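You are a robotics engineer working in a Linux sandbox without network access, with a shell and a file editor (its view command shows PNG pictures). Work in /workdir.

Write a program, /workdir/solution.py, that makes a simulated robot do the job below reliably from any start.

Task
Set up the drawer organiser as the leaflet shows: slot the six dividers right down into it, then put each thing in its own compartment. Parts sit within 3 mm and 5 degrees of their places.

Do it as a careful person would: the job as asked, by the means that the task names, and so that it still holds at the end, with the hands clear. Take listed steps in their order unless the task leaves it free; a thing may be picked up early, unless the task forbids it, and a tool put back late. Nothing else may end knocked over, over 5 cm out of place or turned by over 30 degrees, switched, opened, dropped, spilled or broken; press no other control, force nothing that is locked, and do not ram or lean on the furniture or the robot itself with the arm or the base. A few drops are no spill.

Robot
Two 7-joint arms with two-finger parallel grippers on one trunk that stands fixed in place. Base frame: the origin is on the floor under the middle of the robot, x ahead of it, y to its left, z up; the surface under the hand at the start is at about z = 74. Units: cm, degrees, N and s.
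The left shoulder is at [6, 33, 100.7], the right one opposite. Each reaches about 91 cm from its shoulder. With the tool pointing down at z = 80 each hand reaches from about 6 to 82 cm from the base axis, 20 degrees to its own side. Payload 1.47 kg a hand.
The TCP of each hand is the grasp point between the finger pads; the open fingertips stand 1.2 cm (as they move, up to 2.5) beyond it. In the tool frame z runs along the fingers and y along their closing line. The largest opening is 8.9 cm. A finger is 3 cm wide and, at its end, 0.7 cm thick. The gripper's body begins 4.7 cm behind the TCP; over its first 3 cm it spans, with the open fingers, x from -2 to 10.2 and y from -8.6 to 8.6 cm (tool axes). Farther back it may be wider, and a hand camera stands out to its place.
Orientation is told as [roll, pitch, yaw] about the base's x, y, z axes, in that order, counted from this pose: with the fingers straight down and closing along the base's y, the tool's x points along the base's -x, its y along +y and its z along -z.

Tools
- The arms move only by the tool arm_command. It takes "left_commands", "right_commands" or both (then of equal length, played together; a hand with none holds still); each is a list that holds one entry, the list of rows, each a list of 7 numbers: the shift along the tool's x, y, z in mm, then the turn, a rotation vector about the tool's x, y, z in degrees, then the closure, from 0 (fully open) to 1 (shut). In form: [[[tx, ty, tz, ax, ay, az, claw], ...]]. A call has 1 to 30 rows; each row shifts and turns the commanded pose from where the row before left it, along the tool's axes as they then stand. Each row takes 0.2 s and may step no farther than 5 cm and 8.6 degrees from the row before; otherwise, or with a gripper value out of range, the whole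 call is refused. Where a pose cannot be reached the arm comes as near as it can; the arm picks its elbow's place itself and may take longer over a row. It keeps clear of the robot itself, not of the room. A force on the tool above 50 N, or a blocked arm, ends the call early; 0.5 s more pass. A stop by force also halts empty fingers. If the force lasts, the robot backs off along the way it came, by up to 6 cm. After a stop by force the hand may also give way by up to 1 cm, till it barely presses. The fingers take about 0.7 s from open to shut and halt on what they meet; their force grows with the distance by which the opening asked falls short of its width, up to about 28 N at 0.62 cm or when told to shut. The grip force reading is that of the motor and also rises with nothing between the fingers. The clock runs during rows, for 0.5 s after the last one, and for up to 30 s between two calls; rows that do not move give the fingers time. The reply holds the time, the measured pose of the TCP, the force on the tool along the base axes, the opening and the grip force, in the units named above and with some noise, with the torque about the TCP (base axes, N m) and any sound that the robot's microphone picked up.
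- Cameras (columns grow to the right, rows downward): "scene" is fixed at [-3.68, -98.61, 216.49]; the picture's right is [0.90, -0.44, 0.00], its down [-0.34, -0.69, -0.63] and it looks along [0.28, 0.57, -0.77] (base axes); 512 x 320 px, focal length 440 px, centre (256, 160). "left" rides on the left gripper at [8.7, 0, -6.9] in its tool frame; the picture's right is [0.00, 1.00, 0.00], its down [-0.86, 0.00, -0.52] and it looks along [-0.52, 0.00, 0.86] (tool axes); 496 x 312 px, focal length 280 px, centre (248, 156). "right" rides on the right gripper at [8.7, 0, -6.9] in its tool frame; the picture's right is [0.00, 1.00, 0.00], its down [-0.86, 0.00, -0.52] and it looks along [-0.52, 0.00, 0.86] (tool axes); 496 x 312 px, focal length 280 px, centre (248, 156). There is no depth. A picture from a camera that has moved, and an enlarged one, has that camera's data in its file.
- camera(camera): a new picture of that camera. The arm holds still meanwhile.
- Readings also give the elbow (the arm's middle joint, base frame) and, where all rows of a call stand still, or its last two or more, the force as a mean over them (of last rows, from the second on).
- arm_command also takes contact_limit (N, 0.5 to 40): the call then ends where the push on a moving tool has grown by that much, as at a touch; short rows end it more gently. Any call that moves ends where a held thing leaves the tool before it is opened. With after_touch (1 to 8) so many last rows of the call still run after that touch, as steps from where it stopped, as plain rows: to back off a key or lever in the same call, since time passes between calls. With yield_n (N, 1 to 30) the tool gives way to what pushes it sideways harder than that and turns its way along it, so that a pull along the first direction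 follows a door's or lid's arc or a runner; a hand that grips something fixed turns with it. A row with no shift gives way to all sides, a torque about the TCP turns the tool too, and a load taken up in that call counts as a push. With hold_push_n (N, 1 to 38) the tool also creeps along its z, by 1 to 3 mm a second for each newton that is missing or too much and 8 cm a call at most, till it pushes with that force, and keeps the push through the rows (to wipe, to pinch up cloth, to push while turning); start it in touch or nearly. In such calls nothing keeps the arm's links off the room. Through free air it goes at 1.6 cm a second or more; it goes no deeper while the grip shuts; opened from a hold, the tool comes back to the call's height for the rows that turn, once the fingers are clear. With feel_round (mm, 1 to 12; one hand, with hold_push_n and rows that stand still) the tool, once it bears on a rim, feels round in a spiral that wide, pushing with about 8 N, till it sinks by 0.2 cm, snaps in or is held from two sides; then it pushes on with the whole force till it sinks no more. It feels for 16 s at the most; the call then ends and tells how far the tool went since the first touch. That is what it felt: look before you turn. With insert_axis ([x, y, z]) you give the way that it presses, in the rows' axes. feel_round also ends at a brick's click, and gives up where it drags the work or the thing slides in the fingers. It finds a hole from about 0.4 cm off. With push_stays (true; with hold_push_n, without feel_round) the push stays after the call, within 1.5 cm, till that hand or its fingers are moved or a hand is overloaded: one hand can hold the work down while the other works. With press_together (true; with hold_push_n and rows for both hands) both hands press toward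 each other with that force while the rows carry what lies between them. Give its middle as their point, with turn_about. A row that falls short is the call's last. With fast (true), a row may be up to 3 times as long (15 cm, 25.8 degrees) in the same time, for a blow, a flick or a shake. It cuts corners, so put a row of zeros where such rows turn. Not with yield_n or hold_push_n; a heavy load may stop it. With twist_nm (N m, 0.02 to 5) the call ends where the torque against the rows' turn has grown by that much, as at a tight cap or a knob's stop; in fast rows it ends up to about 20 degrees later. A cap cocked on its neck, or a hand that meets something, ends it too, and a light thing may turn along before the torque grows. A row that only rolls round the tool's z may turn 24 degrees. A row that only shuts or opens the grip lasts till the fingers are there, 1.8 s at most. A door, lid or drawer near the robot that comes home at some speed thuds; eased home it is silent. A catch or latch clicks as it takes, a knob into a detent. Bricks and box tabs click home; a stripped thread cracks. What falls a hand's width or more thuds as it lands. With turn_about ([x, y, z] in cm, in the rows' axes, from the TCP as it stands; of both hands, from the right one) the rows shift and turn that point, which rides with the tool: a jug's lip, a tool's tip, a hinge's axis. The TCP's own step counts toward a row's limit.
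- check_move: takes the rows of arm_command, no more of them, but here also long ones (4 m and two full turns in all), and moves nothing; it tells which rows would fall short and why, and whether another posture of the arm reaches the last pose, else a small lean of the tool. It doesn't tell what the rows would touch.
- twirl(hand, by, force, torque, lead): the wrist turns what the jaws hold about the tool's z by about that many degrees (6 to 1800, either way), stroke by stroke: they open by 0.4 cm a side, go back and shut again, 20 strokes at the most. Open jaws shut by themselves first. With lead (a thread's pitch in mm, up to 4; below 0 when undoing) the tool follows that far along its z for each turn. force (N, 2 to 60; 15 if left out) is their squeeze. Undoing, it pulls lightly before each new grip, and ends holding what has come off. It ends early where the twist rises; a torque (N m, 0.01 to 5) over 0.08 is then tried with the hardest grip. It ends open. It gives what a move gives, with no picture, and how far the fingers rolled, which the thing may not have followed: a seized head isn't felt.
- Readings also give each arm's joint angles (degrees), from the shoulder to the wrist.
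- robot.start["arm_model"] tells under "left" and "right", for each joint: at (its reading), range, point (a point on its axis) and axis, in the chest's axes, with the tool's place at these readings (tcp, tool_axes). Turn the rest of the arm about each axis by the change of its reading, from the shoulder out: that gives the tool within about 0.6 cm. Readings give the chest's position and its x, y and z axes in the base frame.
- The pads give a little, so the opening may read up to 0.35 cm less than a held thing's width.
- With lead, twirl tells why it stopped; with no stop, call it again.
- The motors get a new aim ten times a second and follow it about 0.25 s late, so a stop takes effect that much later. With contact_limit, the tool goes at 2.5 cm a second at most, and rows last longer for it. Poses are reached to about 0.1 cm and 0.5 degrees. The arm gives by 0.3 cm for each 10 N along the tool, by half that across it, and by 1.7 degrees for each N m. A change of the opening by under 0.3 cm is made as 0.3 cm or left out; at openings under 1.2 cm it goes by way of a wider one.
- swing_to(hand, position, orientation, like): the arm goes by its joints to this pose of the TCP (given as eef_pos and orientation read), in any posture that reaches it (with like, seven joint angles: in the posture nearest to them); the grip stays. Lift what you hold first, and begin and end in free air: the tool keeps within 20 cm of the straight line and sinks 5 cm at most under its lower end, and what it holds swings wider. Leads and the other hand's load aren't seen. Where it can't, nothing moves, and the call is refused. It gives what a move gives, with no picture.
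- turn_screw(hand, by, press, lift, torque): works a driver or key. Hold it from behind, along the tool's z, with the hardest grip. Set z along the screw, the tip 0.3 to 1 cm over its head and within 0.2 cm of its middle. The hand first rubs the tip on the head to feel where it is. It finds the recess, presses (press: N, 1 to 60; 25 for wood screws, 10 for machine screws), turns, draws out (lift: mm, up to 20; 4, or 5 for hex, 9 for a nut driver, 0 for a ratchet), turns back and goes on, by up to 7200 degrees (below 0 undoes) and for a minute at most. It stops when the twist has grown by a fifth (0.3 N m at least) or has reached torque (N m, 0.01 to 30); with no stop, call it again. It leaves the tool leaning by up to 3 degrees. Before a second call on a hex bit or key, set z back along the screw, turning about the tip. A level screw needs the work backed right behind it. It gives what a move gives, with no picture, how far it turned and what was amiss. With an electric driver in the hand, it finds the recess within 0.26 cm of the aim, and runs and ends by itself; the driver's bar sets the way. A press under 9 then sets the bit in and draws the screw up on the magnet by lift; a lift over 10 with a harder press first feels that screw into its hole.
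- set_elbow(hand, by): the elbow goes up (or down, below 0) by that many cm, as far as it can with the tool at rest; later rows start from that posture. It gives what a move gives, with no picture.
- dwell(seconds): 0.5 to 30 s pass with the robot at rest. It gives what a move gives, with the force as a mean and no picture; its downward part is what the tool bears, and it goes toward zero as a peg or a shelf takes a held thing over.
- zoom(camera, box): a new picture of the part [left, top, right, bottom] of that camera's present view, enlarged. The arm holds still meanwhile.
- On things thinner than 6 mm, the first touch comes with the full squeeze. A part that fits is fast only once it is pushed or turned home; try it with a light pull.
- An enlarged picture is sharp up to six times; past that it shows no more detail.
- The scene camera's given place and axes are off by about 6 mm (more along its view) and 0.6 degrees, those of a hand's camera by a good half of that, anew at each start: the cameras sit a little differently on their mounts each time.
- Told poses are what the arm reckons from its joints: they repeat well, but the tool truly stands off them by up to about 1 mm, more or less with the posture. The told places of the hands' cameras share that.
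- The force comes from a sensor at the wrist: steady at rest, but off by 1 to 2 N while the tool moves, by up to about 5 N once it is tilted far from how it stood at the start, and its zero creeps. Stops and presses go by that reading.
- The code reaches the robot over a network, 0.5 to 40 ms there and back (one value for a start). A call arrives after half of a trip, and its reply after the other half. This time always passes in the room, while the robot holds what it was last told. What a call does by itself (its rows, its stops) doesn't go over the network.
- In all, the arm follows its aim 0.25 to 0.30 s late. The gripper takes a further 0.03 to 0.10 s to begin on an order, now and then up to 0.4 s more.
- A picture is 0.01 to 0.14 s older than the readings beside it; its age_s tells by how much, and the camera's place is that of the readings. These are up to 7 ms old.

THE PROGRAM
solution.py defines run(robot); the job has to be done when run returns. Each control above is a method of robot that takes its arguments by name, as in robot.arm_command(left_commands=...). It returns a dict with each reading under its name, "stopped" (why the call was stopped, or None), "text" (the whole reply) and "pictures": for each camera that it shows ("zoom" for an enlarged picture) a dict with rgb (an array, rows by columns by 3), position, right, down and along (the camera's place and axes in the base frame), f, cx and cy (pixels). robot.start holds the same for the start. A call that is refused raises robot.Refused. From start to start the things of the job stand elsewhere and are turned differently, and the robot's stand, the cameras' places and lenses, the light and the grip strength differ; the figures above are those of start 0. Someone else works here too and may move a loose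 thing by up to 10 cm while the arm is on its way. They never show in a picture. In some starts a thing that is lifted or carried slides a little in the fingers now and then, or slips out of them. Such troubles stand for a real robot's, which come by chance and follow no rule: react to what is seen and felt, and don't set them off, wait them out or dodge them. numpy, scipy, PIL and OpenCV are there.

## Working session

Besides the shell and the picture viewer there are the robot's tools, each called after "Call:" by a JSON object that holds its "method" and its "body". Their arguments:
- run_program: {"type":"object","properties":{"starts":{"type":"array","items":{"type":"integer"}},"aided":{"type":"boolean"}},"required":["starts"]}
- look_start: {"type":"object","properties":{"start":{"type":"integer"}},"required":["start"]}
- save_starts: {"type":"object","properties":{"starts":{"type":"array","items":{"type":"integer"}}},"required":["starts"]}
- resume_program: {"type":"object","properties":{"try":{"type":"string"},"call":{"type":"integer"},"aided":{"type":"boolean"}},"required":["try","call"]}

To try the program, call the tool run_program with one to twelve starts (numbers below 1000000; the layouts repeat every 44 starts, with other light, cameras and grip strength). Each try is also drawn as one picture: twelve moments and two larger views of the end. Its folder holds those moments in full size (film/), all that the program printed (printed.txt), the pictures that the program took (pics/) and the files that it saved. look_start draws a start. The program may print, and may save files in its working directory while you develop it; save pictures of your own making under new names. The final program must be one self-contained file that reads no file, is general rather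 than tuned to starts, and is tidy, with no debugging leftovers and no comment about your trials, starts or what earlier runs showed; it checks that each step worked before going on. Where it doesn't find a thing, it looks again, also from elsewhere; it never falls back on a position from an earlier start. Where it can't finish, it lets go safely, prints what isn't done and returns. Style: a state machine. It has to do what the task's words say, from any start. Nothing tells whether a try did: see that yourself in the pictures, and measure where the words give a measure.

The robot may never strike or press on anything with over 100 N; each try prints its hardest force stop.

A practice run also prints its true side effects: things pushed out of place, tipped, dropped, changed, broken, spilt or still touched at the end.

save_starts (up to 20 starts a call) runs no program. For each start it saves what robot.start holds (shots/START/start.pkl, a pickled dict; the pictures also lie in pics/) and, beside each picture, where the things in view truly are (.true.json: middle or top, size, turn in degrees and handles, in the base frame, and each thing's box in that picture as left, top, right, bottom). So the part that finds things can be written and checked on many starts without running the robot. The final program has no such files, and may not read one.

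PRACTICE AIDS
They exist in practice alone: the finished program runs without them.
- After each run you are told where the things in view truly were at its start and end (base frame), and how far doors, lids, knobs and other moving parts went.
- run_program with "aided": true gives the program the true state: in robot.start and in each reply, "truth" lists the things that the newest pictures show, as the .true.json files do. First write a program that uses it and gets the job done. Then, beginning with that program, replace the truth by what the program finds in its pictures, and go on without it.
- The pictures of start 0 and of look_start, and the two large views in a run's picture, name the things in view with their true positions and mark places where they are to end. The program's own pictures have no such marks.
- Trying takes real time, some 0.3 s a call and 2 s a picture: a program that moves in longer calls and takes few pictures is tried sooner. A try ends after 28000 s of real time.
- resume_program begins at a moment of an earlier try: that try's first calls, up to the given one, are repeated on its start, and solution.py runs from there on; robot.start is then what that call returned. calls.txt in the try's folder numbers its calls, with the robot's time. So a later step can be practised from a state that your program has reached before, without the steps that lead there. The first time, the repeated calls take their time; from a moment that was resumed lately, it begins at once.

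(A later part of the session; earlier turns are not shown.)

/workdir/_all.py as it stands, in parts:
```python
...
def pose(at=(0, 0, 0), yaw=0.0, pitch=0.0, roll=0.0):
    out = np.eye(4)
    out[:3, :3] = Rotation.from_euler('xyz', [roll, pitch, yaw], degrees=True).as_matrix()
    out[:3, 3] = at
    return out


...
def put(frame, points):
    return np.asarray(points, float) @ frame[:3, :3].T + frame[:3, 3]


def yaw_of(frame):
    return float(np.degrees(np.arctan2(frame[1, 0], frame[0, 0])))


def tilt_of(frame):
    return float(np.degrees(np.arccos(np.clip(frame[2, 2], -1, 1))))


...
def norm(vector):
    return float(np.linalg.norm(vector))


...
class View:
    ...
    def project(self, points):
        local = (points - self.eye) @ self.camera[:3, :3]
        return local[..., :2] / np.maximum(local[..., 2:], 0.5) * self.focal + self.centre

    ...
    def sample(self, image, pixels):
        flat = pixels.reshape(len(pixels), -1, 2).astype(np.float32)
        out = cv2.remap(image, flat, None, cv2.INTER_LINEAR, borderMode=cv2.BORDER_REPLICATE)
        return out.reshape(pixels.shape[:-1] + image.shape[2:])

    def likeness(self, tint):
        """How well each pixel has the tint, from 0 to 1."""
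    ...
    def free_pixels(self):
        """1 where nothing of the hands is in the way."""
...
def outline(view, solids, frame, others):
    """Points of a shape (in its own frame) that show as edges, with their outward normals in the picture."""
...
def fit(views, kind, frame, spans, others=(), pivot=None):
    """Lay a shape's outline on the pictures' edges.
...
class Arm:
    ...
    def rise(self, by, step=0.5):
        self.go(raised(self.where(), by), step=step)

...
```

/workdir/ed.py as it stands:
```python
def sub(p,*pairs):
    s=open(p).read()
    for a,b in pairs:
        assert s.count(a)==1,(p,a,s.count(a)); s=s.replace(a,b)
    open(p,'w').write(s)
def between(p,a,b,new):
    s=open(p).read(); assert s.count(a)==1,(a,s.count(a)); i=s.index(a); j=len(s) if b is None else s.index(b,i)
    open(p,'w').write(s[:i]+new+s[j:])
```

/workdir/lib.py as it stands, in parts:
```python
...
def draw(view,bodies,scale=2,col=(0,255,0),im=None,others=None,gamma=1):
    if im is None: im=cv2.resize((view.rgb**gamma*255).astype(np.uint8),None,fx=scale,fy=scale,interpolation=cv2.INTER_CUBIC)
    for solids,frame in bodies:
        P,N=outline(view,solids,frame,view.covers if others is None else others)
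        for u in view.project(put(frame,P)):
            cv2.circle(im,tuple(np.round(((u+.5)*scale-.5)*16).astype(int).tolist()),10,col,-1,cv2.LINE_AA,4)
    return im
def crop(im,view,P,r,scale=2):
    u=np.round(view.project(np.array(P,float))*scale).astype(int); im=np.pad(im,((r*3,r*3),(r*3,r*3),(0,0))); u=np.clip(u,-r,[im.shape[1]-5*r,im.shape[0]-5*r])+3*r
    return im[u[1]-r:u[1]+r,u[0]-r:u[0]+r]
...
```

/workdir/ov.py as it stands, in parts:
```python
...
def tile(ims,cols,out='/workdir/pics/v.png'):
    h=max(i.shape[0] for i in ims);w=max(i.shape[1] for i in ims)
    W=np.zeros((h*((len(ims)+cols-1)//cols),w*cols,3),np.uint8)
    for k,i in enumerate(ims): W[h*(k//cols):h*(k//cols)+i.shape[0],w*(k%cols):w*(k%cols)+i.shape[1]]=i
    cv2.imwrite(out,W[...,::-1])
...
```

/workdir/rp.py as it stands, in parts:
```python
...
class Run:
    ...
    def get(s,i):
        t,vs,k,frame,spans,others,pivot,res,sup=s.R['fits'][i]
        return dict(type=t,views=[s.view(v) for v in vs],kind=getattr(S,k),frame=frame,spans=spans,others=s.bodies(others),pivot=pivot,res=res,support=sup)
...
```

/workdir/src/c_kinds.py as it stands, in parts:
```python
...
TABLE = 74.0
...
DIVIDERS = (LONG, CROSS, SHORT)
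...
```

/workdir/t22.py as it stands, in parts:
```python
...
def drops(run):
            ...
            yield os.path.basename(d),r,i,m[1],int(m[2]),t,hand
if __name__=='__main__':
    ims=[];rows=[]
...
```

View /workdir/pics/v.png

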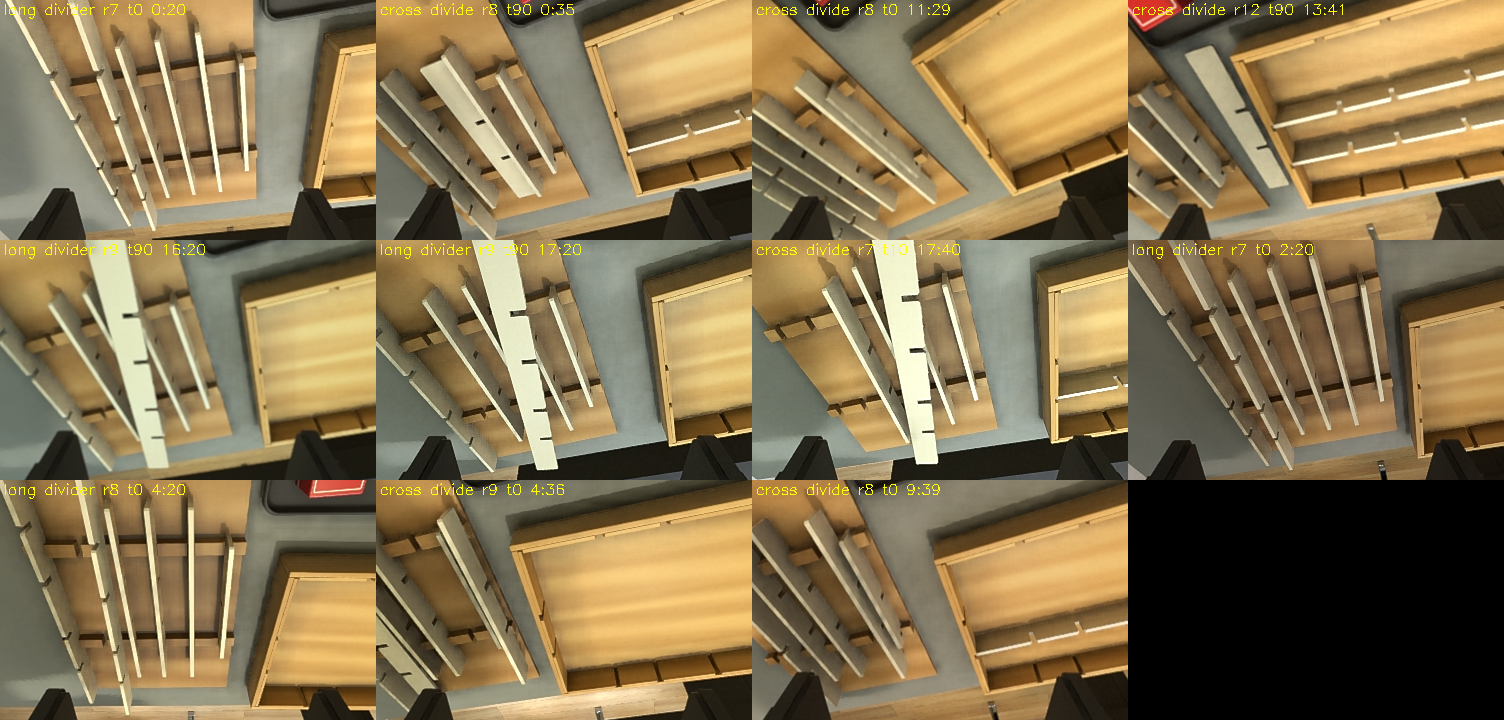

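```bash
cd /workdir && cat > loc.py <<'EOF'
from lib import *
P=dict(n=40,first=400000,stages=((0.5,4000,30),(0.3,600,60),(0.16,150,100),(0.09,0,0)),supp=.8,fits=12,floor=.1,pw=3)

class Sightings:
    """A part's outline from many directions, to rate poses by the thousand."""
    def __init__(self, view, kind):
        turns = Rotation.random(250, random_state=0).as_matrix()
        self.sights, self.middle = -turns[:, 2].astype(np.float32), np.array([0, 0, kind.size[2] / 2])
        rims = []
        for turn in turns:
            frame = pose((0, 0, max(28, 2.2 * kind.size[0])))
            frame[:3, :3] = turn
            points, normals = outline(view, kind.solids, view.camera @ frame @ pose(-self.middle), [])
            some = np.linspace(0, len(points) - 1, P['n']).astype(int)
            rims.append(np.array([points[some], points[some] + 0.2 * normals[some] @ turn[:2]]) - self.middle)
        self.rims = np.array(rims, np.float32).reshape(len(rims), -1, 3)

def edge_maps(view, tint, others):
    lab = cv2.GaussianBlur(view.lab, (0, 0), 0.7)
    dx, dy = cv2.Sobel(lab, -1, 1, 0) / 8, cv2.Sobel(lab, -1, 0, 1) / 8
    xx, yy, xy = (dx * dx).sum(2), (dy * dy).sum(2), (dx * dy).sum(2)
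    alike = view.likeness(tint)
    known = np.zeros_like(alike)
    for body in others:
        points, normals = outline(view, *body, [o for o in others if o is not body])
        for pixel, normal in zip(view.project(put(body[1], points)), normals):
            along = 3 * normal[::-1] * [1, -1]
            cv2.line(known, np.round(pixel - along).astype(int).tolist(), np.round(pixel + along).astype(int).tolist(), 1, 4)
    scale = (0.3 + 0.7 * cv2.dilate(alike, np.ones((5, 5)))) * (1 - P['supp'] * known) / (xx + yy + 2.5 ** 2)
    return np.dstack([(xx - yy) * scale, 2 * xy * scale, alike]).astype(np.float32) * view.free_pixels()[..., None]

def rate(views, maps, S, turns, places):
    edges = colour = 0
    for view, image in zip(views, maps):
        cam = view.camera[:3, :3].astype(np.float32)
        off = (places - view.eye).astype(np.float32)
        rims = S.rims[((-off[:, None] @ turns)[:, 0] @ S.sights.T).argmax(1)]
        local = (cam.T @ turns) @ rims.transpose(0, 2, 1) + (off @ cam)[:, :, None]
        u, v = (local[:, k] / local[:, 2] * np.float32(view.focal) + np.float32(view.centre[k]) for k in (0, 1))
        n = P['n']; du, dv = u[:, n:] - u[:, :n], v[:, n:] - v[:, :n]
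        on = cv2.remap(image, u[:, :n], v[:, :n], cv2.INTER_LINEAR)
        edges += ((on[..., 0] * (du * du - dv * dv) + on[..., 1] * 2 * du * dv) / (du * du + dv * dv + 1e-6)).mean(1)
        cu, cv = u[:, :n].mean(1, keepdims=True), v[:, :n].mean(1, keepdims=True)
        colour += cv2.remap(image, cu + .6 * (u[:, :n:2] - cu), cv + .6 * (v[:, :n:2] - cv), cv2.INTER_NEAREST)[..., 2].mean(1)
    return np.maximum(edges, 0) / len(views) * (P['floor'] + colour / len(views))

def locate(views, kind, around, others, radius=11, dbg=None):
    rng = np.random.default_rng(0)
    S = Sightings(views[0], kind)
    sharp = [edge_maps(view, kind.tint, others) for view in views]
    blurred = lambda cm: [cv2.GaussianBlur(image, (0, 0), 10 * cm) for image in sharp]
    cells = np.r_[around[:2, 3], TABLE] + rng.uniform((-radius, -radius, 0.2), (radius, radius, 8.5), (30000, 3))
    w = np.mean([view.sample(image, view.project(cells))[:, 0, 2] if 0 else view.sample(image, view.project(cells))[:, 2] for view, image in zip(views, blurred(.5))], axis=0)
    w = (w + .03) ** P['pw'] * np.exp(-.5 * (np.linalg.norm(cells[:, :2] - around[:2, 3], axis=1) / 7) ** 2)
    places = rng.choice(cells, P['first'], p=w / w.sum())
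    arm = np.array([max(kind.size[1:]), kind.size[0], kind.size[0]]) / 2
    if kind in DIVIDERS:
        turns = Rotation.from_euler('xyz', rng.normal((0, 0, yaw_of(around)), (180, 4, 10), (len(places), 3)), degrees=True)
    else:
        turns = Rotation.random(len(places), random_state=0)
    turns = turns.as_matrix().astype(np.float32)
    for blur, keep, brood in P['stages']:
        maps = blurred(blur)
        score = np.concatenate([rate(views, maps, S, turns[k:k + 4000], places[k:k + 4000]) for k in range(0, len(places), 4000)])
        order = np.argsort(-score)
        if keep:
            cell = np.round(np.column_stack([places, 2 * turns[:, :, 2]])[order] / 1.0)
            best = order[np.sort(np.unique(cell, axis=0, return_index=True)[1])[:keep]]
            jitter = rng.normal(size=(len(best) * brood, 6)) * .7 * blur
            jitter[::brood] = 0
            turns = turns[best].repeat(brood, 0)
            places = places[best].repeat(brood, 0) + jitter[:, :3]
            turns = turns @ Rotation.from_rotvec(jitter[:, 3:] / arm * 1.3).as_matrix().astype(np.float32)
    found, tried = [], []
    for k in order:
        key = np.r_[places[k], 2 * turns[k, :, 2]]
        if any(norm(key - t) < 1.2 for t in tried): continue
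        tried.append(key)
        mid = pose(places[k]); mid[:3, :3] = Rotation.from_matrix(turns[k]).as_matrix()
        f = fit(views, kind, mid @ pose(-S.middle), np.r_[.25, .25, .25, np.degrees(.25 / arm)], others, mid)
        s = rate(views, maps, S, f.frame[None, :3, :3].astype(np.float32), put(f.frame, S.middle)[None])[0]
        found.append((float(s), f, float(score[k])))
        if len(found) >= P['fits']: break
    return sorted(found, key=lambda x: -x[0] * x[1].support)
EOF
cat > t25.py <<'EOF'
from t22 import *
import loc
from multiprocessing import Pool
cv2.setNumThreads(1)
D=[(n,i,k,row,t,hand) for n,r,i,k,row,t,hand in drops(sys.argv[1])]
def one(a):
    name,i,k,row,t,hand=a; g=Run(name).get(i); kind=g['kind']; t0=time.time()
    F=loc.locate(g['views'],kind,g['frame'],g['others']); s,f,_=F[0]; c=put(f.frame,(0,0,kind.size[2]/2))
    txt='%s:%d %s s%.3f sup%.2f tilt %.0f z%.1f'%(name[9:],i,k[:10],s,f.support,tilt_of(f.frame),c[2]-74)
    if t: txt+=' | true tilt %d err %.1f'%(t[1],norm(c-t[0]))+(' BAD' if norm(c-t[0])>.4 or abs(t[1]-tilt_of(f.frame))>8 else '')
    txt+=' | 2nd '+' '.join('%.2f(t%.0f d%.1f)'%(x[0]*x[1].support/(s*f.support+1e-9),tilt_of(x[1].frame),norm(put(x[1].frame,(0,0,kind.size[2]/2))-c)) for x in F[1:3])+' %.0fs'%(time.time()-t0)
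    v=g['views'][2]; im=draw(v,[(kind.solids,f.frame)],1.5,others=v.covers+g['others'])
    a,b=(np.round(v.project(put(f.frame,[(0,0,kind.size[2]),(0,0,kind.size[2]+1.2)]))*1.5).astype(int).tolist()); cv2.line(im,a,b,(255,0,0),2)
    im=crop(im,v,c,110 if kind not in DIVIDERS else 190,1.5).copy(); cv2.putText(im,'%s:%d %s %.2f'%(name[9:],i,k[:8],f.support),(2,12),0,.45,(255,255,0))
    return txt,im
if __name__=='__main__':
    sel=eval('D['+sys.argv[2]+']') if ':' in sys.argv[2] else [D[int(k)] for k in sys.argv[2].split(',')]
    R=Pool(2).map(one,sel,1)
    for x,a in zip(R,sel): print([d[:2] for d in D].index(a[:2]),x[0])
    tile([x[1] for x in R],7 if R[0][1].shape[0]<300 else 4)
EOF
OMP_NUM_THREADS=1 OPENBLAS_NUM_THREADS=1 python t25.py 016 0:28
```

```text
0 0:96 stamp tin s0.340 sup0.80 tilt 6 z4.8 | 2nd 0.73(t173 d0.0) 0.31(t112 d0.1) 14s
1 0:108 drawing pi s0.479 sup0.67 tilt 89 z3.2 | 2nd 0.77(t90 d0.0) 0.67(t89 d0.0) 13s
2 0:125 block rubb s0.828 sup0.95 tilt 180 z1.5 | true tilt 0 err 0.1 BAD | 2nd 0.99(t0 d0.0) 0.42(t35 d0.6) 12s
3 0:129 paste pot s0.135 sup0.47 tilt 4 z2.9 | true tilt 180 err 0.3 BAD | 2nd 0.77(t8 d1.0) 0.74(t16 d1.0) 14s
4 0:144 correction s0.173 sup0.76 tilt 120 z3.0 | true tilt 120 err 0.1 | 2nd 0.43(t139 d2.7) 0.43(t142 d1.8) 11s
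5 0:148 staple box s0.346 sup0.76 tilt 9 z2.6 | true tilt 8 err 0.0 | 2nd 0.69(t94 d0.0) 0.63(t169 d0.0) 14s
6 0:152 paper clip s0.563 sup0.65 tilt 1 z2.4 | true tilt 0 err 0.1 | 2nd 0.44(t175 d0.2) 0.40(t179 d2.9) 14s
7 0:156 memo cube s0.360 sup0.86 tilt 91 z3.1 | true tilt 90 err 0.2 | 2nd 0.88(t91 d0.0) 0.37(t179 d0.6) 13s
8 0:160 hole punch s0.290 sup0.63 tilt 1 z7.2 | true tilt 1 err 0.1 | 2nd 0.89(t180 d0.1) 0.37(t11 d0.8) 14s
9 0:168 battery ca s0.355 sup0.74 tilt 98 z3.9 | true tilt 82 err 0.1 BAD | 2nd 0.71(t19 d0.1) 0.69(t166 d0.2) 13s
10 11:96 stamp tin s0.597 sup0.84 tilt 15 z2.3 | 2nd 0.70(t163 d0.0) 0.41(t127 d0.6) 12s
11 11:108 drawing pi s0.371 sup0.88 tilt 123 z3.3 | 2nd 0.95(t57 d0.0) 0.56(t90 d0.1) 16s
12 11:120 rubber ban s0.112 sup0.29 tilt 96 z-0.6 | 2nd 0.83(t135 d0.8) 0.76(t121 d0.6) 14s
13 11:132 paste pot s0.456 sup0.74 tilt 33 z2.9 | true tilt 35 err 0.1 | 2nd 0.49(t149 d0.2) 0.43(t53 d0.9) 16s
14 11:136 battery ca s0.570 sup0.89 tilt 0 z3.0 | true tilt 0 err 0.1 | 2nd 0.55(t92 d0.1) 0.53(t173 d0.2) 13s
15 11:148 correction s0.394 sup0.81 tilt 64 z4.8 | true tilt 65 err 0.1 | 2nd 0.29(t107 d0.2) 0.28(t65 d1.2) 14s
16 11:152 staple box s0.445 sup0.72 tilt 18 z2.5 | true tilt 17 err 0.2 | 2nd 0.47(t17 d0.5) 0.45(t95 d0.0) 13s
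17 11:172 hole punch s0.330 sup0.74 tilt 32 z5.1 | true tilt 32 err 0.1 | 2nd 0.45(t147 d0.1) 0.30(t50 d1.7) 15s
18 13:120 drawing pi s0.330 sup0.66 tilt 1 z2.1 | 2nd 0.83(t179 d0.0) 0.75(t11 d0.4) 15s
19 13:124 twine spoo s0.433 sup0.79 tilt 0 z6.0 | 2nd 0.84(t179 d0.0) 0.23(t20 d0.8) 14s
20 13:160 correction s0.271 sup0.90 tilt 18 z4.3 | true tilt 18 err 0.1 | 2nd 0.35(t18 d2.4) 0.34(t163 d2.9) 13s
21 13:172 paper clip s0.240 sup0.59 tilt 86 z3.1 | true tilt 86 err 0.2 | 2nd 0.68(t100 d0.1) 0.47(t67 d0.7) 14s
22 13:178 hole punch s0.345 sup0.71 tilt 5 z3.1 | true tilt 6 err 0.1 | 2nd 0.49(t171 d0.3) 0.33(t9 d1.4) 15s
23 13:190 battery ca s0.591 sup0.84 tilt 1 z3.0 | true tilt 0 err 0.0 | 2nd 0.66(t179 d0.0) 0.45(t91 d0.3) 14s
24 13:194 memo cube s0.646 sup0.97 tilt 0 z2.6 | true tilt 0 err 0.1 | 2nd 0.87(t180 d0.0) 0.33(t93 d0.5) 14s
25 16:96 stamp tin s0.234 sup0.67 tilt 88 z4.3 | 2nd 0.79(t92 d0.0) 0.30(t103 d0.4) 14s
26 16:100 washi tape s0.230 sup0.89 tilt 77 z2.8 | 2nd 0.95(t104 d0.0) 0.37(t125 d0.8) 14s
27 16:104 drawing pi s0.222 sup0.87 tilt 114 z3.6 | 2nd 0.73(t66 d0.0) 0.47(t90 d0.1) 15s
```

View /workdir/pics/v.png

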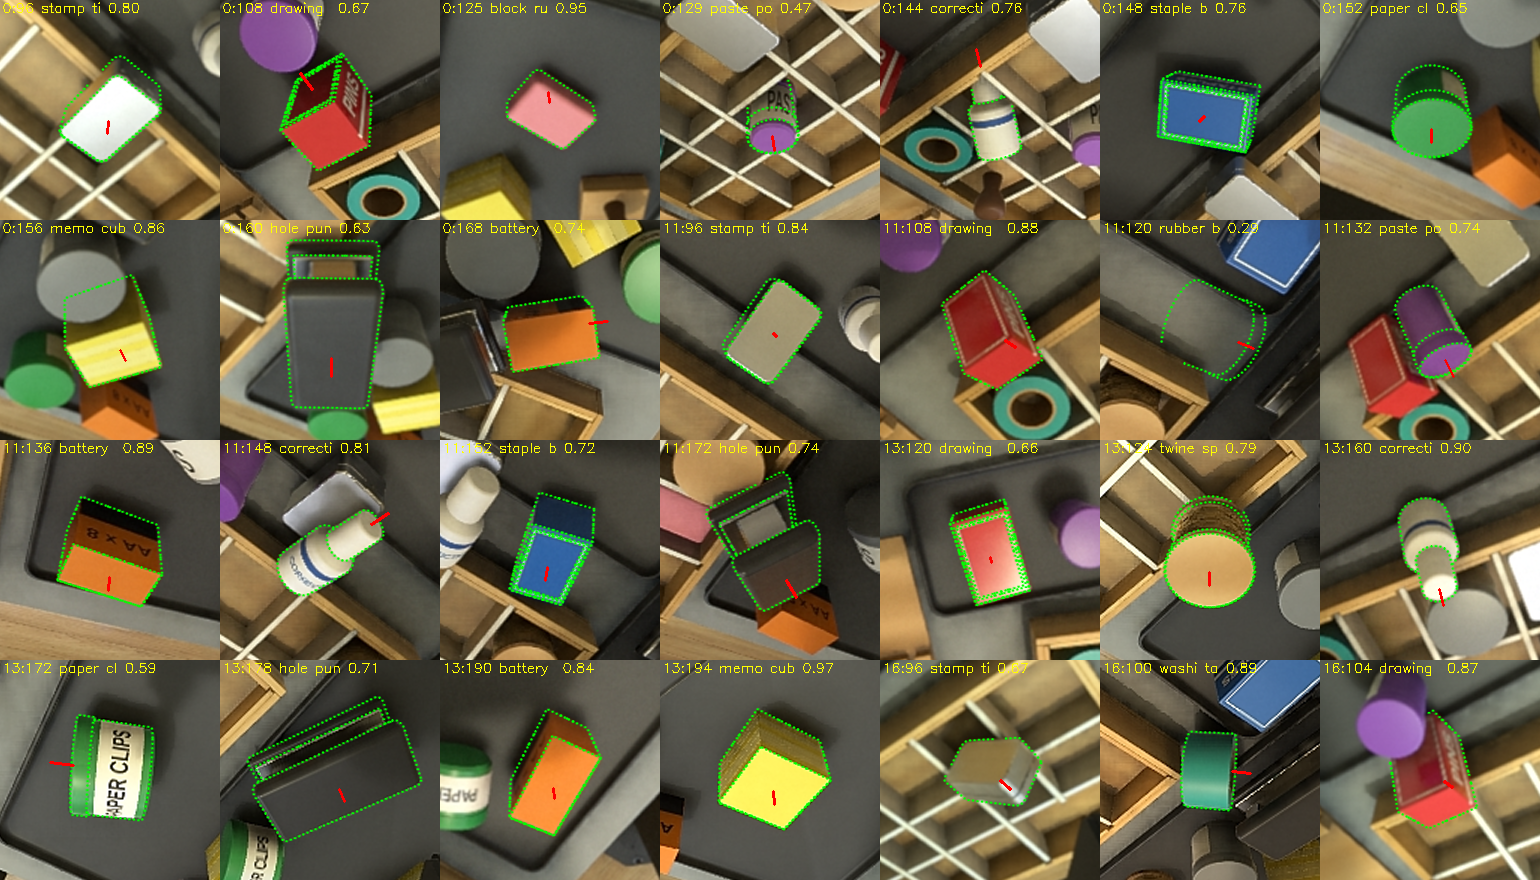

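```bash
cd /workdir && export OMP_NUM_THREADS=1 OPENBLAS_NUM_THREADS=1; python t25.py 016 28:60 | cut -c1-150; cp pics/v.png pics/v1.png; python t25.py 015 0:21 | cut -c1-150
```

```text
28 16:108 twine spoo s0.614 sup0.80 tilt 13 z3.2 | 2nd 0.75(t166 d0.0) 0.23(t32 d0.8) 17s
29 16:112 rubber ban s0.321 sup0.54 tilt 75 z5.8 | 2nd 0.67(t113 d0.1) 0.40(t128 d0.9) 13s
30 16:116 block rubb s0.629 sup0.98 tilt 1 z5.6 | true tilt 0 err 0.0 | 2nd 0.99(t179 d0.0) 0.36(t35 d0.6) 13s
31 16:120 paste pot s0.061 sup0.67 tilt 87 z2.2 | true tilt 87 err 0.0 | 2nd 0.59(t98 d1.0) 0.48(t99 d0.0) 15s
32 16:124 battery ca s0.466 sup0.85 tilt 91 z3.2 | true tilt 90 err 0.1 | 2nd 0.85(t90 d0.0) 0.58(t1 d0.3) 13s
33 16:136 correction s0.251 sup0.74 tilt 33 z4.1 | true tilt 33 err 0.1 | 2nd 0.29(t148 d11.8) 0.25(t132 d0.0) 15s
34 16:140 staple box s0.268 sup0.71 tilt 51 z7.6 | true tilt 50 err 0.1 | 2nd 0.76(t131 d0.1) 0.52(t137 d0.0) 12s
35 16:144 paper clip s0.485 sup0.77 tilt 1 z2.4 | true tilt 0 err 0.0 | 2nd 0.40(t178 d0.2) 0.36(t13 d0.5) 13s
36 16:148 memo cube s0.553 sup0.96 tilt 0 z2.5 | true tilt 0 err 0.0 | 2nd 0.81(t180 d0.0) 0.32(t106 d0.3) 12s
37 16:152 hole punch s0.228 sup0.77 tilt 49 z6.2 | true tilt 50 err 0.1 | 2nd 0.63(t132 d0.1) 0.33(t49 d1.4) 15s
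38 18:117 drawing pi s0.418 sup0.89 tilt 89 z3.2 | 2nd 0.61(t89 d0.1) 0.48(t90 d0.0) 15s
39 18:146 paste pot s0.521 sup0.74 tilt 24 z3.6 | true tilt 25 err 0.1 | 2nd 0.47(t156 d0.1) 0.35(t48 d0.9) 14s
40 18:180 paper clip s0.447 sup0.77 tilt 1 z2.4 | true tilt 0 err 0.0 | 2nd 0.41(t179 d3.0) 0.31(t17 d0.6) 14s
41 2:128 twine spoo s0.475 sup0.80 tilt 111 z3.2 | 2nd 0.99(t69 d0.0) 0.25(t80 d0.7) 15s
42 2:148 paste pot s0.287 sup0.68 tilt 86 z1.7 | true tilt 87 err 0.1 | 2nd 0.61(t99 d0.1) 0.48(t119 d1.3) 14s
43 2:152 battery ca s0.515 sup0.84 tilt 0 z3.0 | true tilt 0 err 0.1 | 2nd 0.67(t180 d0.0) 0.53(t92 d0.1) 14s
44 2:172 staple box s0.233 sup0.74 tilt 3 z5.2 | true tilt 3 err 0.1 | 2nd 0.55(t176 d0.3) 0.49(t87 d0.0) 15s
45 2:184 memo cube s0.417 sup0.86 tilt 90 z3.0 | true tilt 90 err 0.1 | 2nd 0.94(t91 d0.0) 0.40(t1 d0.6) 14s
46 4:101 stamp tin s0.520 sup0.75 tilt 0 z1.6 | 2nd 0.51(t176 d0.0) 0.48(t132 d0.7) 15s
47 4:129 twine spoo s0.411 sup0.78 tilt 7 z5.9 | 2nd 0.71(t173 d0.0) 0.22(t21 d0.9) 13s
48 4:141 block rubb s0.804 sup0.95 tilt 180 z1.5 | true tilt 180 err 0.1 | 2nd 0.99(t1 d0.0) 0.37(t22 d0.4) 13s
49 4:145 paste pot s0.294 sup0.71 tilt 1 z7.7 | true tilt 0 err 0.1 | 2nd 0.33(t177 d0.1) 0.26(t22 d0.9) 14s
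50 4:149 battery ca s0.561 sup0.93 tilt 1 z3.0 | true tilt 0 err 0.1 | 2nd 0.75(t179 d0.0) 0.29(t14 d0.7) 11s
51 4:153 address st s0.281 sup0.67 tilt 112 z2.5 | true tilt 111 err 0.0 | 2nd 0.22(t133 d1.0) 0.18(t91 d0.9) 15s
52 4:157 correction s0.214 sup0.78 tilt 42 z3.5 | true tilt 42 err 0.1 | 2nd 0.43(t138 d2.9) 0.23(t126 d0.1) 13s
53 4:161 staple box s0.125 sup0.41 tilt 16 z2.6 | true tilt 90 err 0.3 BAD | 2nd 0.61(t14 d0.3) 0.57(t103 d1.9) 16s
54 4:165 paper clip s0.433 sup0.62 tilt 85 z2.9 | true tilt 86 err 0.1 | 2nd 0.65(t94 d0.1) 0.39(t144 d0.1) 14s
55 4:177 hole punch s0.353 sup0.74 tilt 43 z5.3 | true tilt 44 err 0.1 | 2nd 0.64(t138 d0.1) 0.32(t44 d1.0) 19s
56 9:96 stamp tin s0.206 sup0.11 tilt 138 z0.6 | 2nd 0.99(t174 d1.3) 0.93(t43 d0.6) 19s
57 9:140 block rubb s0.701 sup0.93 tilt 0 z5.6 | true tilt 0 err 0.0 | 2nd 0.98(t180 d0.0) 0.28(t130 d0.1) 17s
58 9:144 paste pot s0.505 sup0.63 tilt 45 z2.8 | true tilt 47 err 0.1 | 2nd 0.64(t136 d0.1) 0.42(t28 d0.7) 20s
59 9:158 correction s0.167 sup0.74 tilt 91 z1.6 | true tilt 90 err 0.0 | 2nd 0.38(t66 d0.3) 0.35(t156 d3.3) 20s
0 0:20 long divid s0.388 sup0.52 tilt 18 z3.3 | true tilt 0 err 0.5 BAD | 2nd 0.98(t17 d0.8) 0.45(t0 d4.8) 19s
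1 0:35 cross divi s0.502 sup0.90 tilt 88 z2.0 | true tilt 90 err 0.1 | 2nd 0.99(t87 d0.0) 0.31(t128 d0.9) 16s
2 11:20 long divid s0.400 sup0.56 tilt 17 z2.1 | true tilt 0 err 0.4 BAD | 2nd 0.65(t29 d1.0) 0.34(t29 d6.4) 20s
3 11:25 long divid s0.439 sup0.55 tilt 0 z3.1 | true tilt 0 err 2.4 BAD | 2nd 0.84(t21 d0.6) 0.84(t27 d2.9) 21s
4 11:29 cross divi s0.395 sup0.52 tilt 9 z3.1 | true tilt 0 err 0.2 BAD | 2nd 0.67(t17 d0.6) 0.28(t18 d1.7) 15s
5 13:41 cross divi s0.586 sup0.62 tilt 97 z0.3 | true tilt 90 err 0.2 | 2nd 0.49(t91 d0.1) 0.49(t133 d0.9) 14s
6 16:20 long divid s0.424 sup0.65 tilt 92 z3.7 | true tilt 90 err 0.1 | 2nd 0.39(t41 d1.2) 0.36(t92 d4.8) 16s
7 16:47 cross divi s0.389 sup0.44 tilt 1 z4.9 | true tilt 0 err 3.5 BAD | 2nd 0.67(t90 d5.6) 0.63(t34 d0.8) 13s
8 17:20 long divid s0.417 sup0.78 tilt 90 z3.6 | true tilt 90 err 0.1 | 2nd 0.41(t90 d4.8) 0.34(t52 d0.8) 15s
9 17:40 cross divi s0.340 sup0.53 tilt 90 z3.6 | true tilt 10 err 6.7 BAD | 2nd 0.94(t90 d10.8) 0.71(t21 d6.2) 14s
10 2:20 long divid s0.439 sup0.51 tilt 21 z3.2 | true tilt 0 err 0.5 BAD | 2nd 0.98(t11 d0.7) 0.44(t21 d4.8) 18s
11 2:65 cross divi s0.135 sup0.70 tilt 10 z1.4 | true tilt 0 err 8.5 BAD | 2nd 0.62(t6 d12.6) 0.47(t170 d0.1) 16s
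12 2:70 short divi s0.408 sup0.49 tilt 18 z2.1 | true tilt 0 err 0.4 BAD | 2nd 0.65(t162 d0.1) 0.50(t7 d3.1) 15s
13 4:20 long divid s0.331 sup0.60 tilt 8 z3.1 | true tilt 0 err 0.3 BAD | 2nd 0.40(t8 d4.7) 0.40(t9 d0.7) 17s
14 4:25 long divid s0.407 sup0.68 tilt 0 z2.0 | true tilt 0 err 0.1 | 2nd 0.44(t37 d1.1) 0.38(t37 d1.1) 16s
15 4:36 cross divi s0.322 sup0.43 tilt 22 z3.2 | true tilt 0 err 0.6 BAD | 2nd 0.99(t24 d1.0) 0.48(t158 d0.2) 14s
16 6:41 cross divi s0.238 sup0.70 tilt 1 z2.0 | true tilt 0 err 3.1 BAD | 2nd 0.46(t32 d0.7) 0.21(t1 d2.4) 15s
17 6:45 cross divi s0.229 sup0.33 tilt 28 z2.3 | true tilt 0 err 0.7 BAD | 2nd 0.64(t34 d3.3) 0.62(t25 d1.2) 15s
18 9:20 long divid s0.324 sup0.58 tilt 7 z2.0 | true tilt 0 err 0.2 | 2nd 0.89(t16 d0.5) 0.45(t16 d4.9) 18s
19 9:35 cross divi s0.346 sup0.54 tilt 7 z2.0 | true tilt 0 err 0.2 | 2nd 0.45(t35 d1.0) 0.29(t27 d3.9) 15s
20 9:39 cross divi s0.368 sup0.31 tilt 31 z3.3 | true tilt 0 err 0.7 BAD | 2nd 0.58(t149 d0.3) 0.51(t31 d2.8) 16s
```

View /workdir/pics/v1.png

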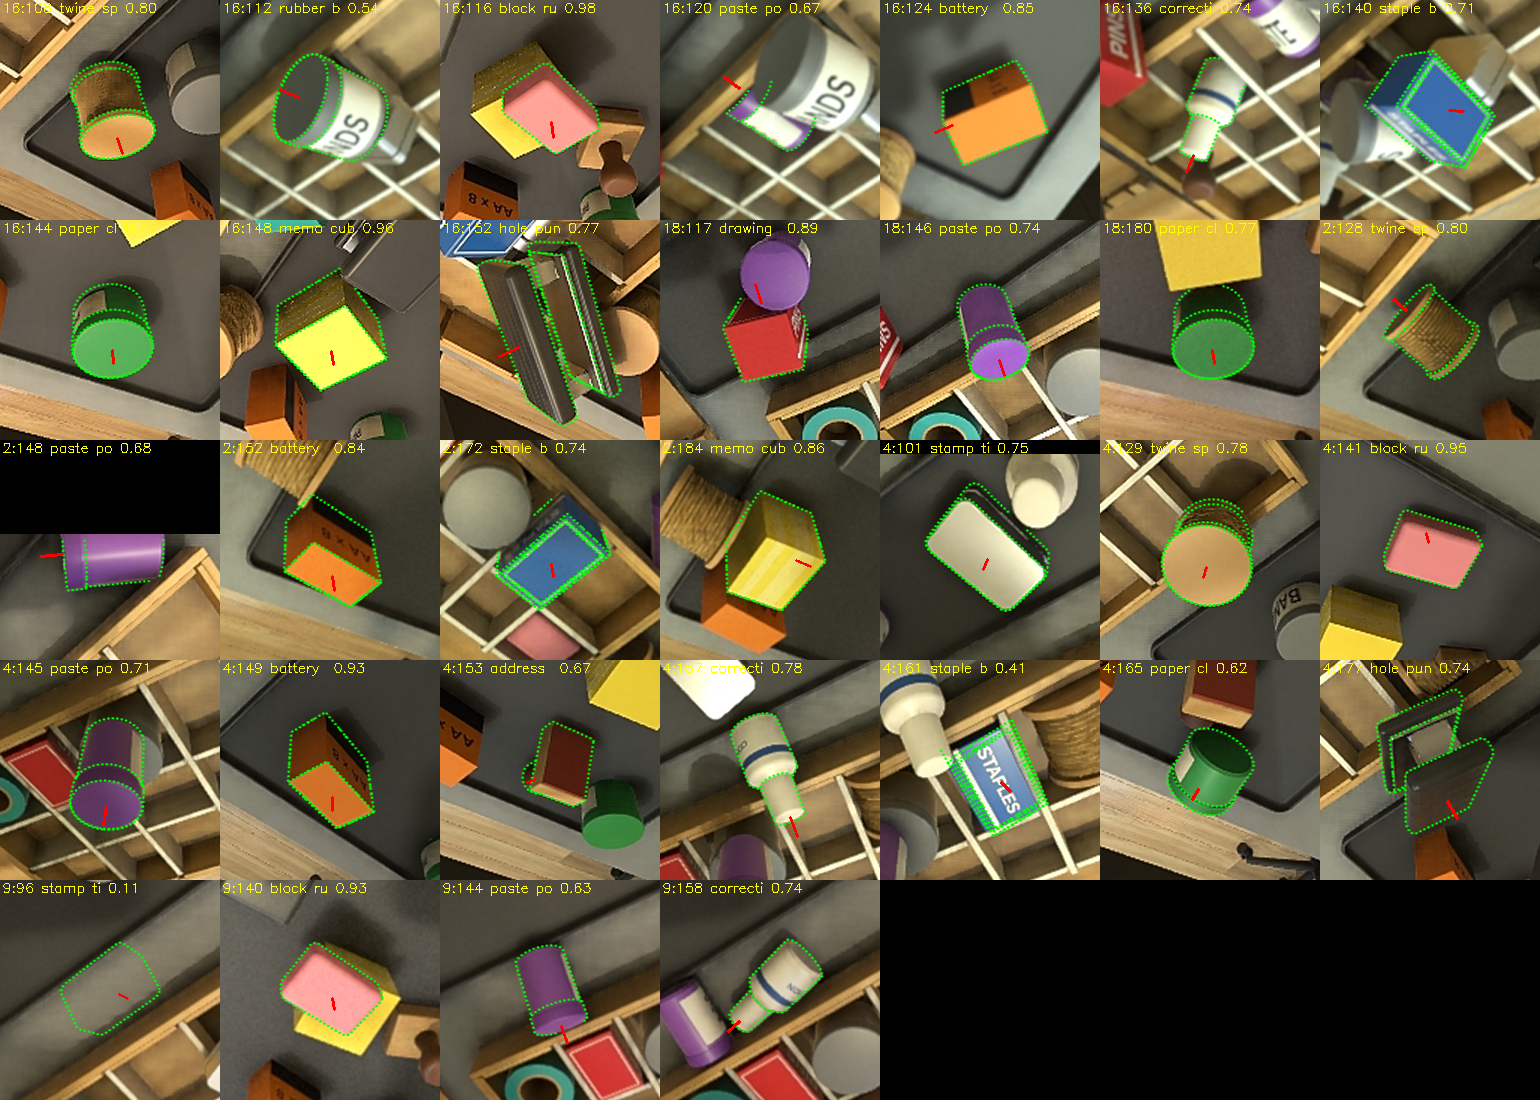

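```bash
cd /workdir && python - <<'EOF'
from ed import *
sub('loc.py',("P=dict(n=40,","P=dict(sq=.3,up=.12,n=40,"),("supp=.8","supp=1"),
("    return np.maximum(edges, 0) / len(views) * (P['floor'] + colour / len(views))",
"""    rise = turns[:, 2]
    lowest = places[:, 2] + (rise @ S.hull.T).min(1)
    prior = (lowest > TABLE - 0.5) * (1 + P['sq'] * np.abs(rise).max(1) ** 200) * (1 + P['up'] * rise[:, 2])
    return prior * np.maximum(edges, 0) / len(views) * (P['floor'] + colour / len(views))"""),
("        self.rims = ","        self.hull = (np.vstack([solid.points for solid in kind.solids])[::3] - self.middle).astype(np.float32)\n        self.rims = "),
("    w = (w + .03) ** P['pw']","""    busy = np.mean([view.sample(cv2.GaussianBlur(np.hypot(image[..., 0], image[..., 1]), (0, 0), 6 * kind.size[2]), view.project(cells)) for view, image in zip(views, sharp)], axis=0)
    w = ((w + .03) * busy) ** P['pw']"""),
("turns = Rotation.from_euler('xyz', rng.normal((0, 0, yaw_of(around)), (180, 4, 10), (len(places), 3)), degrees=True)",
"""angles = rng.normal((0, 0, yaw_of(around)), (180, 4, 10), (len(places), 3))
        angles[::2, :2] = np.round(angles[::2, :2] / 90) * 90
        turns = Rotation.from_euler('xyz', angles, degrees=True)"""),
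("            jitter[::brood] = 0\n","            jitter[::2, 3:5] = jitter[::brood] = 0\n"),
)
EOF
export OMP_NUM_THREADS=1 OPENBLAS_NUM_THREADS=1;  python t25.py 016 2,3,9,11,12,27,53,56 | cut -c1-150; python t25.py 015 0:21 | cut -c1-150
```

```text
2 0:125 block rubb s1.206 sup0.95 tilt 0 z1.5 | true tilt 0 err 0.1 | 2nd 0.79(t180 d0.0) 0.31(t35 d0.6) 14s
3 0:129 paste pot s0.166 sup0.55 tilt 4 z2.8 | true tilt 180 err 0.3 BAD | 2nd 0.50(t14 d0.5) 0.49(t21 d1.5) 14s
9 0:168 battery ca s0.347 sup0.75 tilt 98 z3.9 | true tilt 82 err 0.1 BAD | 2nd 0.86(t14 d0.2) 0.63(t82 d0.0) 13s
11 11:108 drawing pi s0.465 sup0.70 tilt 57 z3.3 | 2nd 0.91(t123 d0.0) 0.51(t88 d0.1) 14s
12 11:120 rubber ban s0.098 sup0.27 tilt 126 z4.3 | 2nd 0.98(t3 d24.6) 0.80(t41 d0.6) 15s
27 16:104 drawing pi s0.200 sup0.87 tilt 114 z3.6 | 2nd 0.82(t66 d0.0) 0.48(t91 d0.1) 14s
53 4:161 staple box s0.124 sup0.40 tilt 15 z2.5 | true tilt 90 err 0.2 BAD | 2nd 0.58(t16 d0.5) 0.56(t15 d1.4) 15s
56 9:96 stamp tin s0.198 sup0.17 tilt 90 z6.3 | 2nd 0.72(t93 d3.3) 0.71(t87 d2.6) 13s
0 0:20 long divid s0.550 sup0.64 tilt 0 z3.2 | true tilt 0 err 0.1 | 2nd 0.41(t0 d4.8) 0.38(t0 d4.8) 16s
1 0:35 cross divi s0.592 sup0.90 tilt 88 z2.0 | true tilt 90 err 0.1 | 2nd 0.28(t92 d0.0) 0.26(t26 d1.2) 14s
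2 11:20 long divid s0.482 sup0.63 tilt 0 z2.0 | true tilt 0 err 0.1 | 2nd 0.35(t0 d4.8) 0.34(t29 d0.9) 16s
3 11:25 long divid s0.639 sup0.56 tilt 0 z3.1 | true tilt 0 err 2.4 BAD | 2nd 0.85(t0 d2.4) 0.43(t35 d0.8) 16s
4 11:29 cross divi s0.299 sup0.58 tilt 180 z3.1 | true tilt 0 err 0.0 BAD | 2nd 0.47(t0 d0.5) 0.42(t30 d0.7) 13s
5 13:41 cross divi s0.638 sup0.78 tilt 85 z0.2 | true tilt 90 err 0.1 | 2nd 0.45(t91 d0.0) 0.21(t84 d5.2) 13s
6 16:20 long divid s0.487 sup0.65 tilt 92 z3.7 | true tilt 90 err 0.1 | 2nd 0.36(t91 d0.0) 0.34(t92 d4.8) 15s
7 16:47 cross divi s0.528 sup0.40 tilt 1 z4.9 | true tilt 0 err 3.6 BAD | 2nd 0.57(t3 d2.1) 0.54(t32 d0.8) 14s
8 17:20 long divid s0.478 sup0.77 tilt 90 z3.6 | true tilt 90 err 0.1 | 2nd 0.42(t90 d4.8) 0.36(t90 d0.0) 16s
9 17:40 cross divi s0.459 sup0.75 tilt 0 z3.0 | true tilt 10 err 2.6 BAD | 2nd 0.58(t90 d6.2) 0.55(t90 d6.4) 14s
10 2:20 long divid s0.623 sup0.70 tilt 0 z3.1 | true tilt 0 err 0.0 | 2nd 0.53(t24 d0.6) 0.36(t0 d6.7) 13s
11 2:65 cross divi s0.146 sup0.82 tilt 0 z1.4 | true tilt 0 err 8.7 BAD | 2nd 0.33(t23 d1.2) 0.30(t0 d7.1) 12s
12 2:70 short divi s0.524 sup0.73 tilt 0 z2.0 | true tilt 0 err 0.1 | 2nd 0.50(t0 d2.8) 0.28(t18 d0.9) 12s
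13 4:20 long divid s0.436 sup0.67 tilt 0 z3.1 | true tilt 0 err 0.1 | 2nd 0.39(t0 d4.8) 0.36(t0 d4.2) 13s
14 4:25 long divid s0.396 sup0.61 tilt 0 z3.1 | true tilt 0 err 5.3 BAD | 2nd 0.79(t37 d6.0) 0.57(t0 d13.1) 17s
15 4:36 cross divi s0.367 sup0.75 tilt 0 z3.1 | true tilt 0 err 0.1 | 2nd 0.22(t34 d1.6) 0.22(t20 d1.2) 14s
16 6:41 cross divi s0.340 sup0.70 tilt 1 z2.0 | true tilt 0 err 3.1 BAD | 2nd 0.23(t1 d5.2) 0.21(t1 d3.5) 14s
17 6:45 cross divi s0.346 sup0.68 tilt 0 z2.1 | true tilt 0 err 0.1 | 2nd 0.36(t17 d2.8) 0.21(t1 d3.3) 16s
18 9:20 long divid s0.446 sup0.60 tilt 0 z2.0 | true tilt 0 err 0.0 | 2nd 0.62(t16 d0.4) 0.40(t0 d11.2) 15s
19 9:35 cross divi s0.464 sup0.65 tilt 0 z2.0 | true tilt 0 err 0.0 | 2nd 0.42(t28 d0.7) 0.39(t0 d6.6) 15s
20 9:39 cross divi s0.448 sup0.32 tilt 20 z3.2 | true tilt 0 err 0.5 BAD | 2nd 0.45(t33 d1.8) 0.35(t24 d1.0) 14s
```

```bash
cd /workdir && cat > t26.py <<'EOF'
from t22 import *
ims=[]
for a in sys.argv[1:]:
    run,st,i,vs=a.split(':'); g=Run(f'{run}_start{st}').get(int(i))
    for k in vs:
        v=g['views'][int(k)]; im=draw(v,g['others'],1,col=(255,0,255),others=v.covers); cv2.putText(im,a+' v'+k,(3,14),0,.5,(255,255,0)); ims.append(im)
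tile(ims,3)
EOF
python t26.py 015:2:65:24 015:6:41:2 015:9:39:024 016:11:120:024 016:9:96:024
```

```text
(no output)
```

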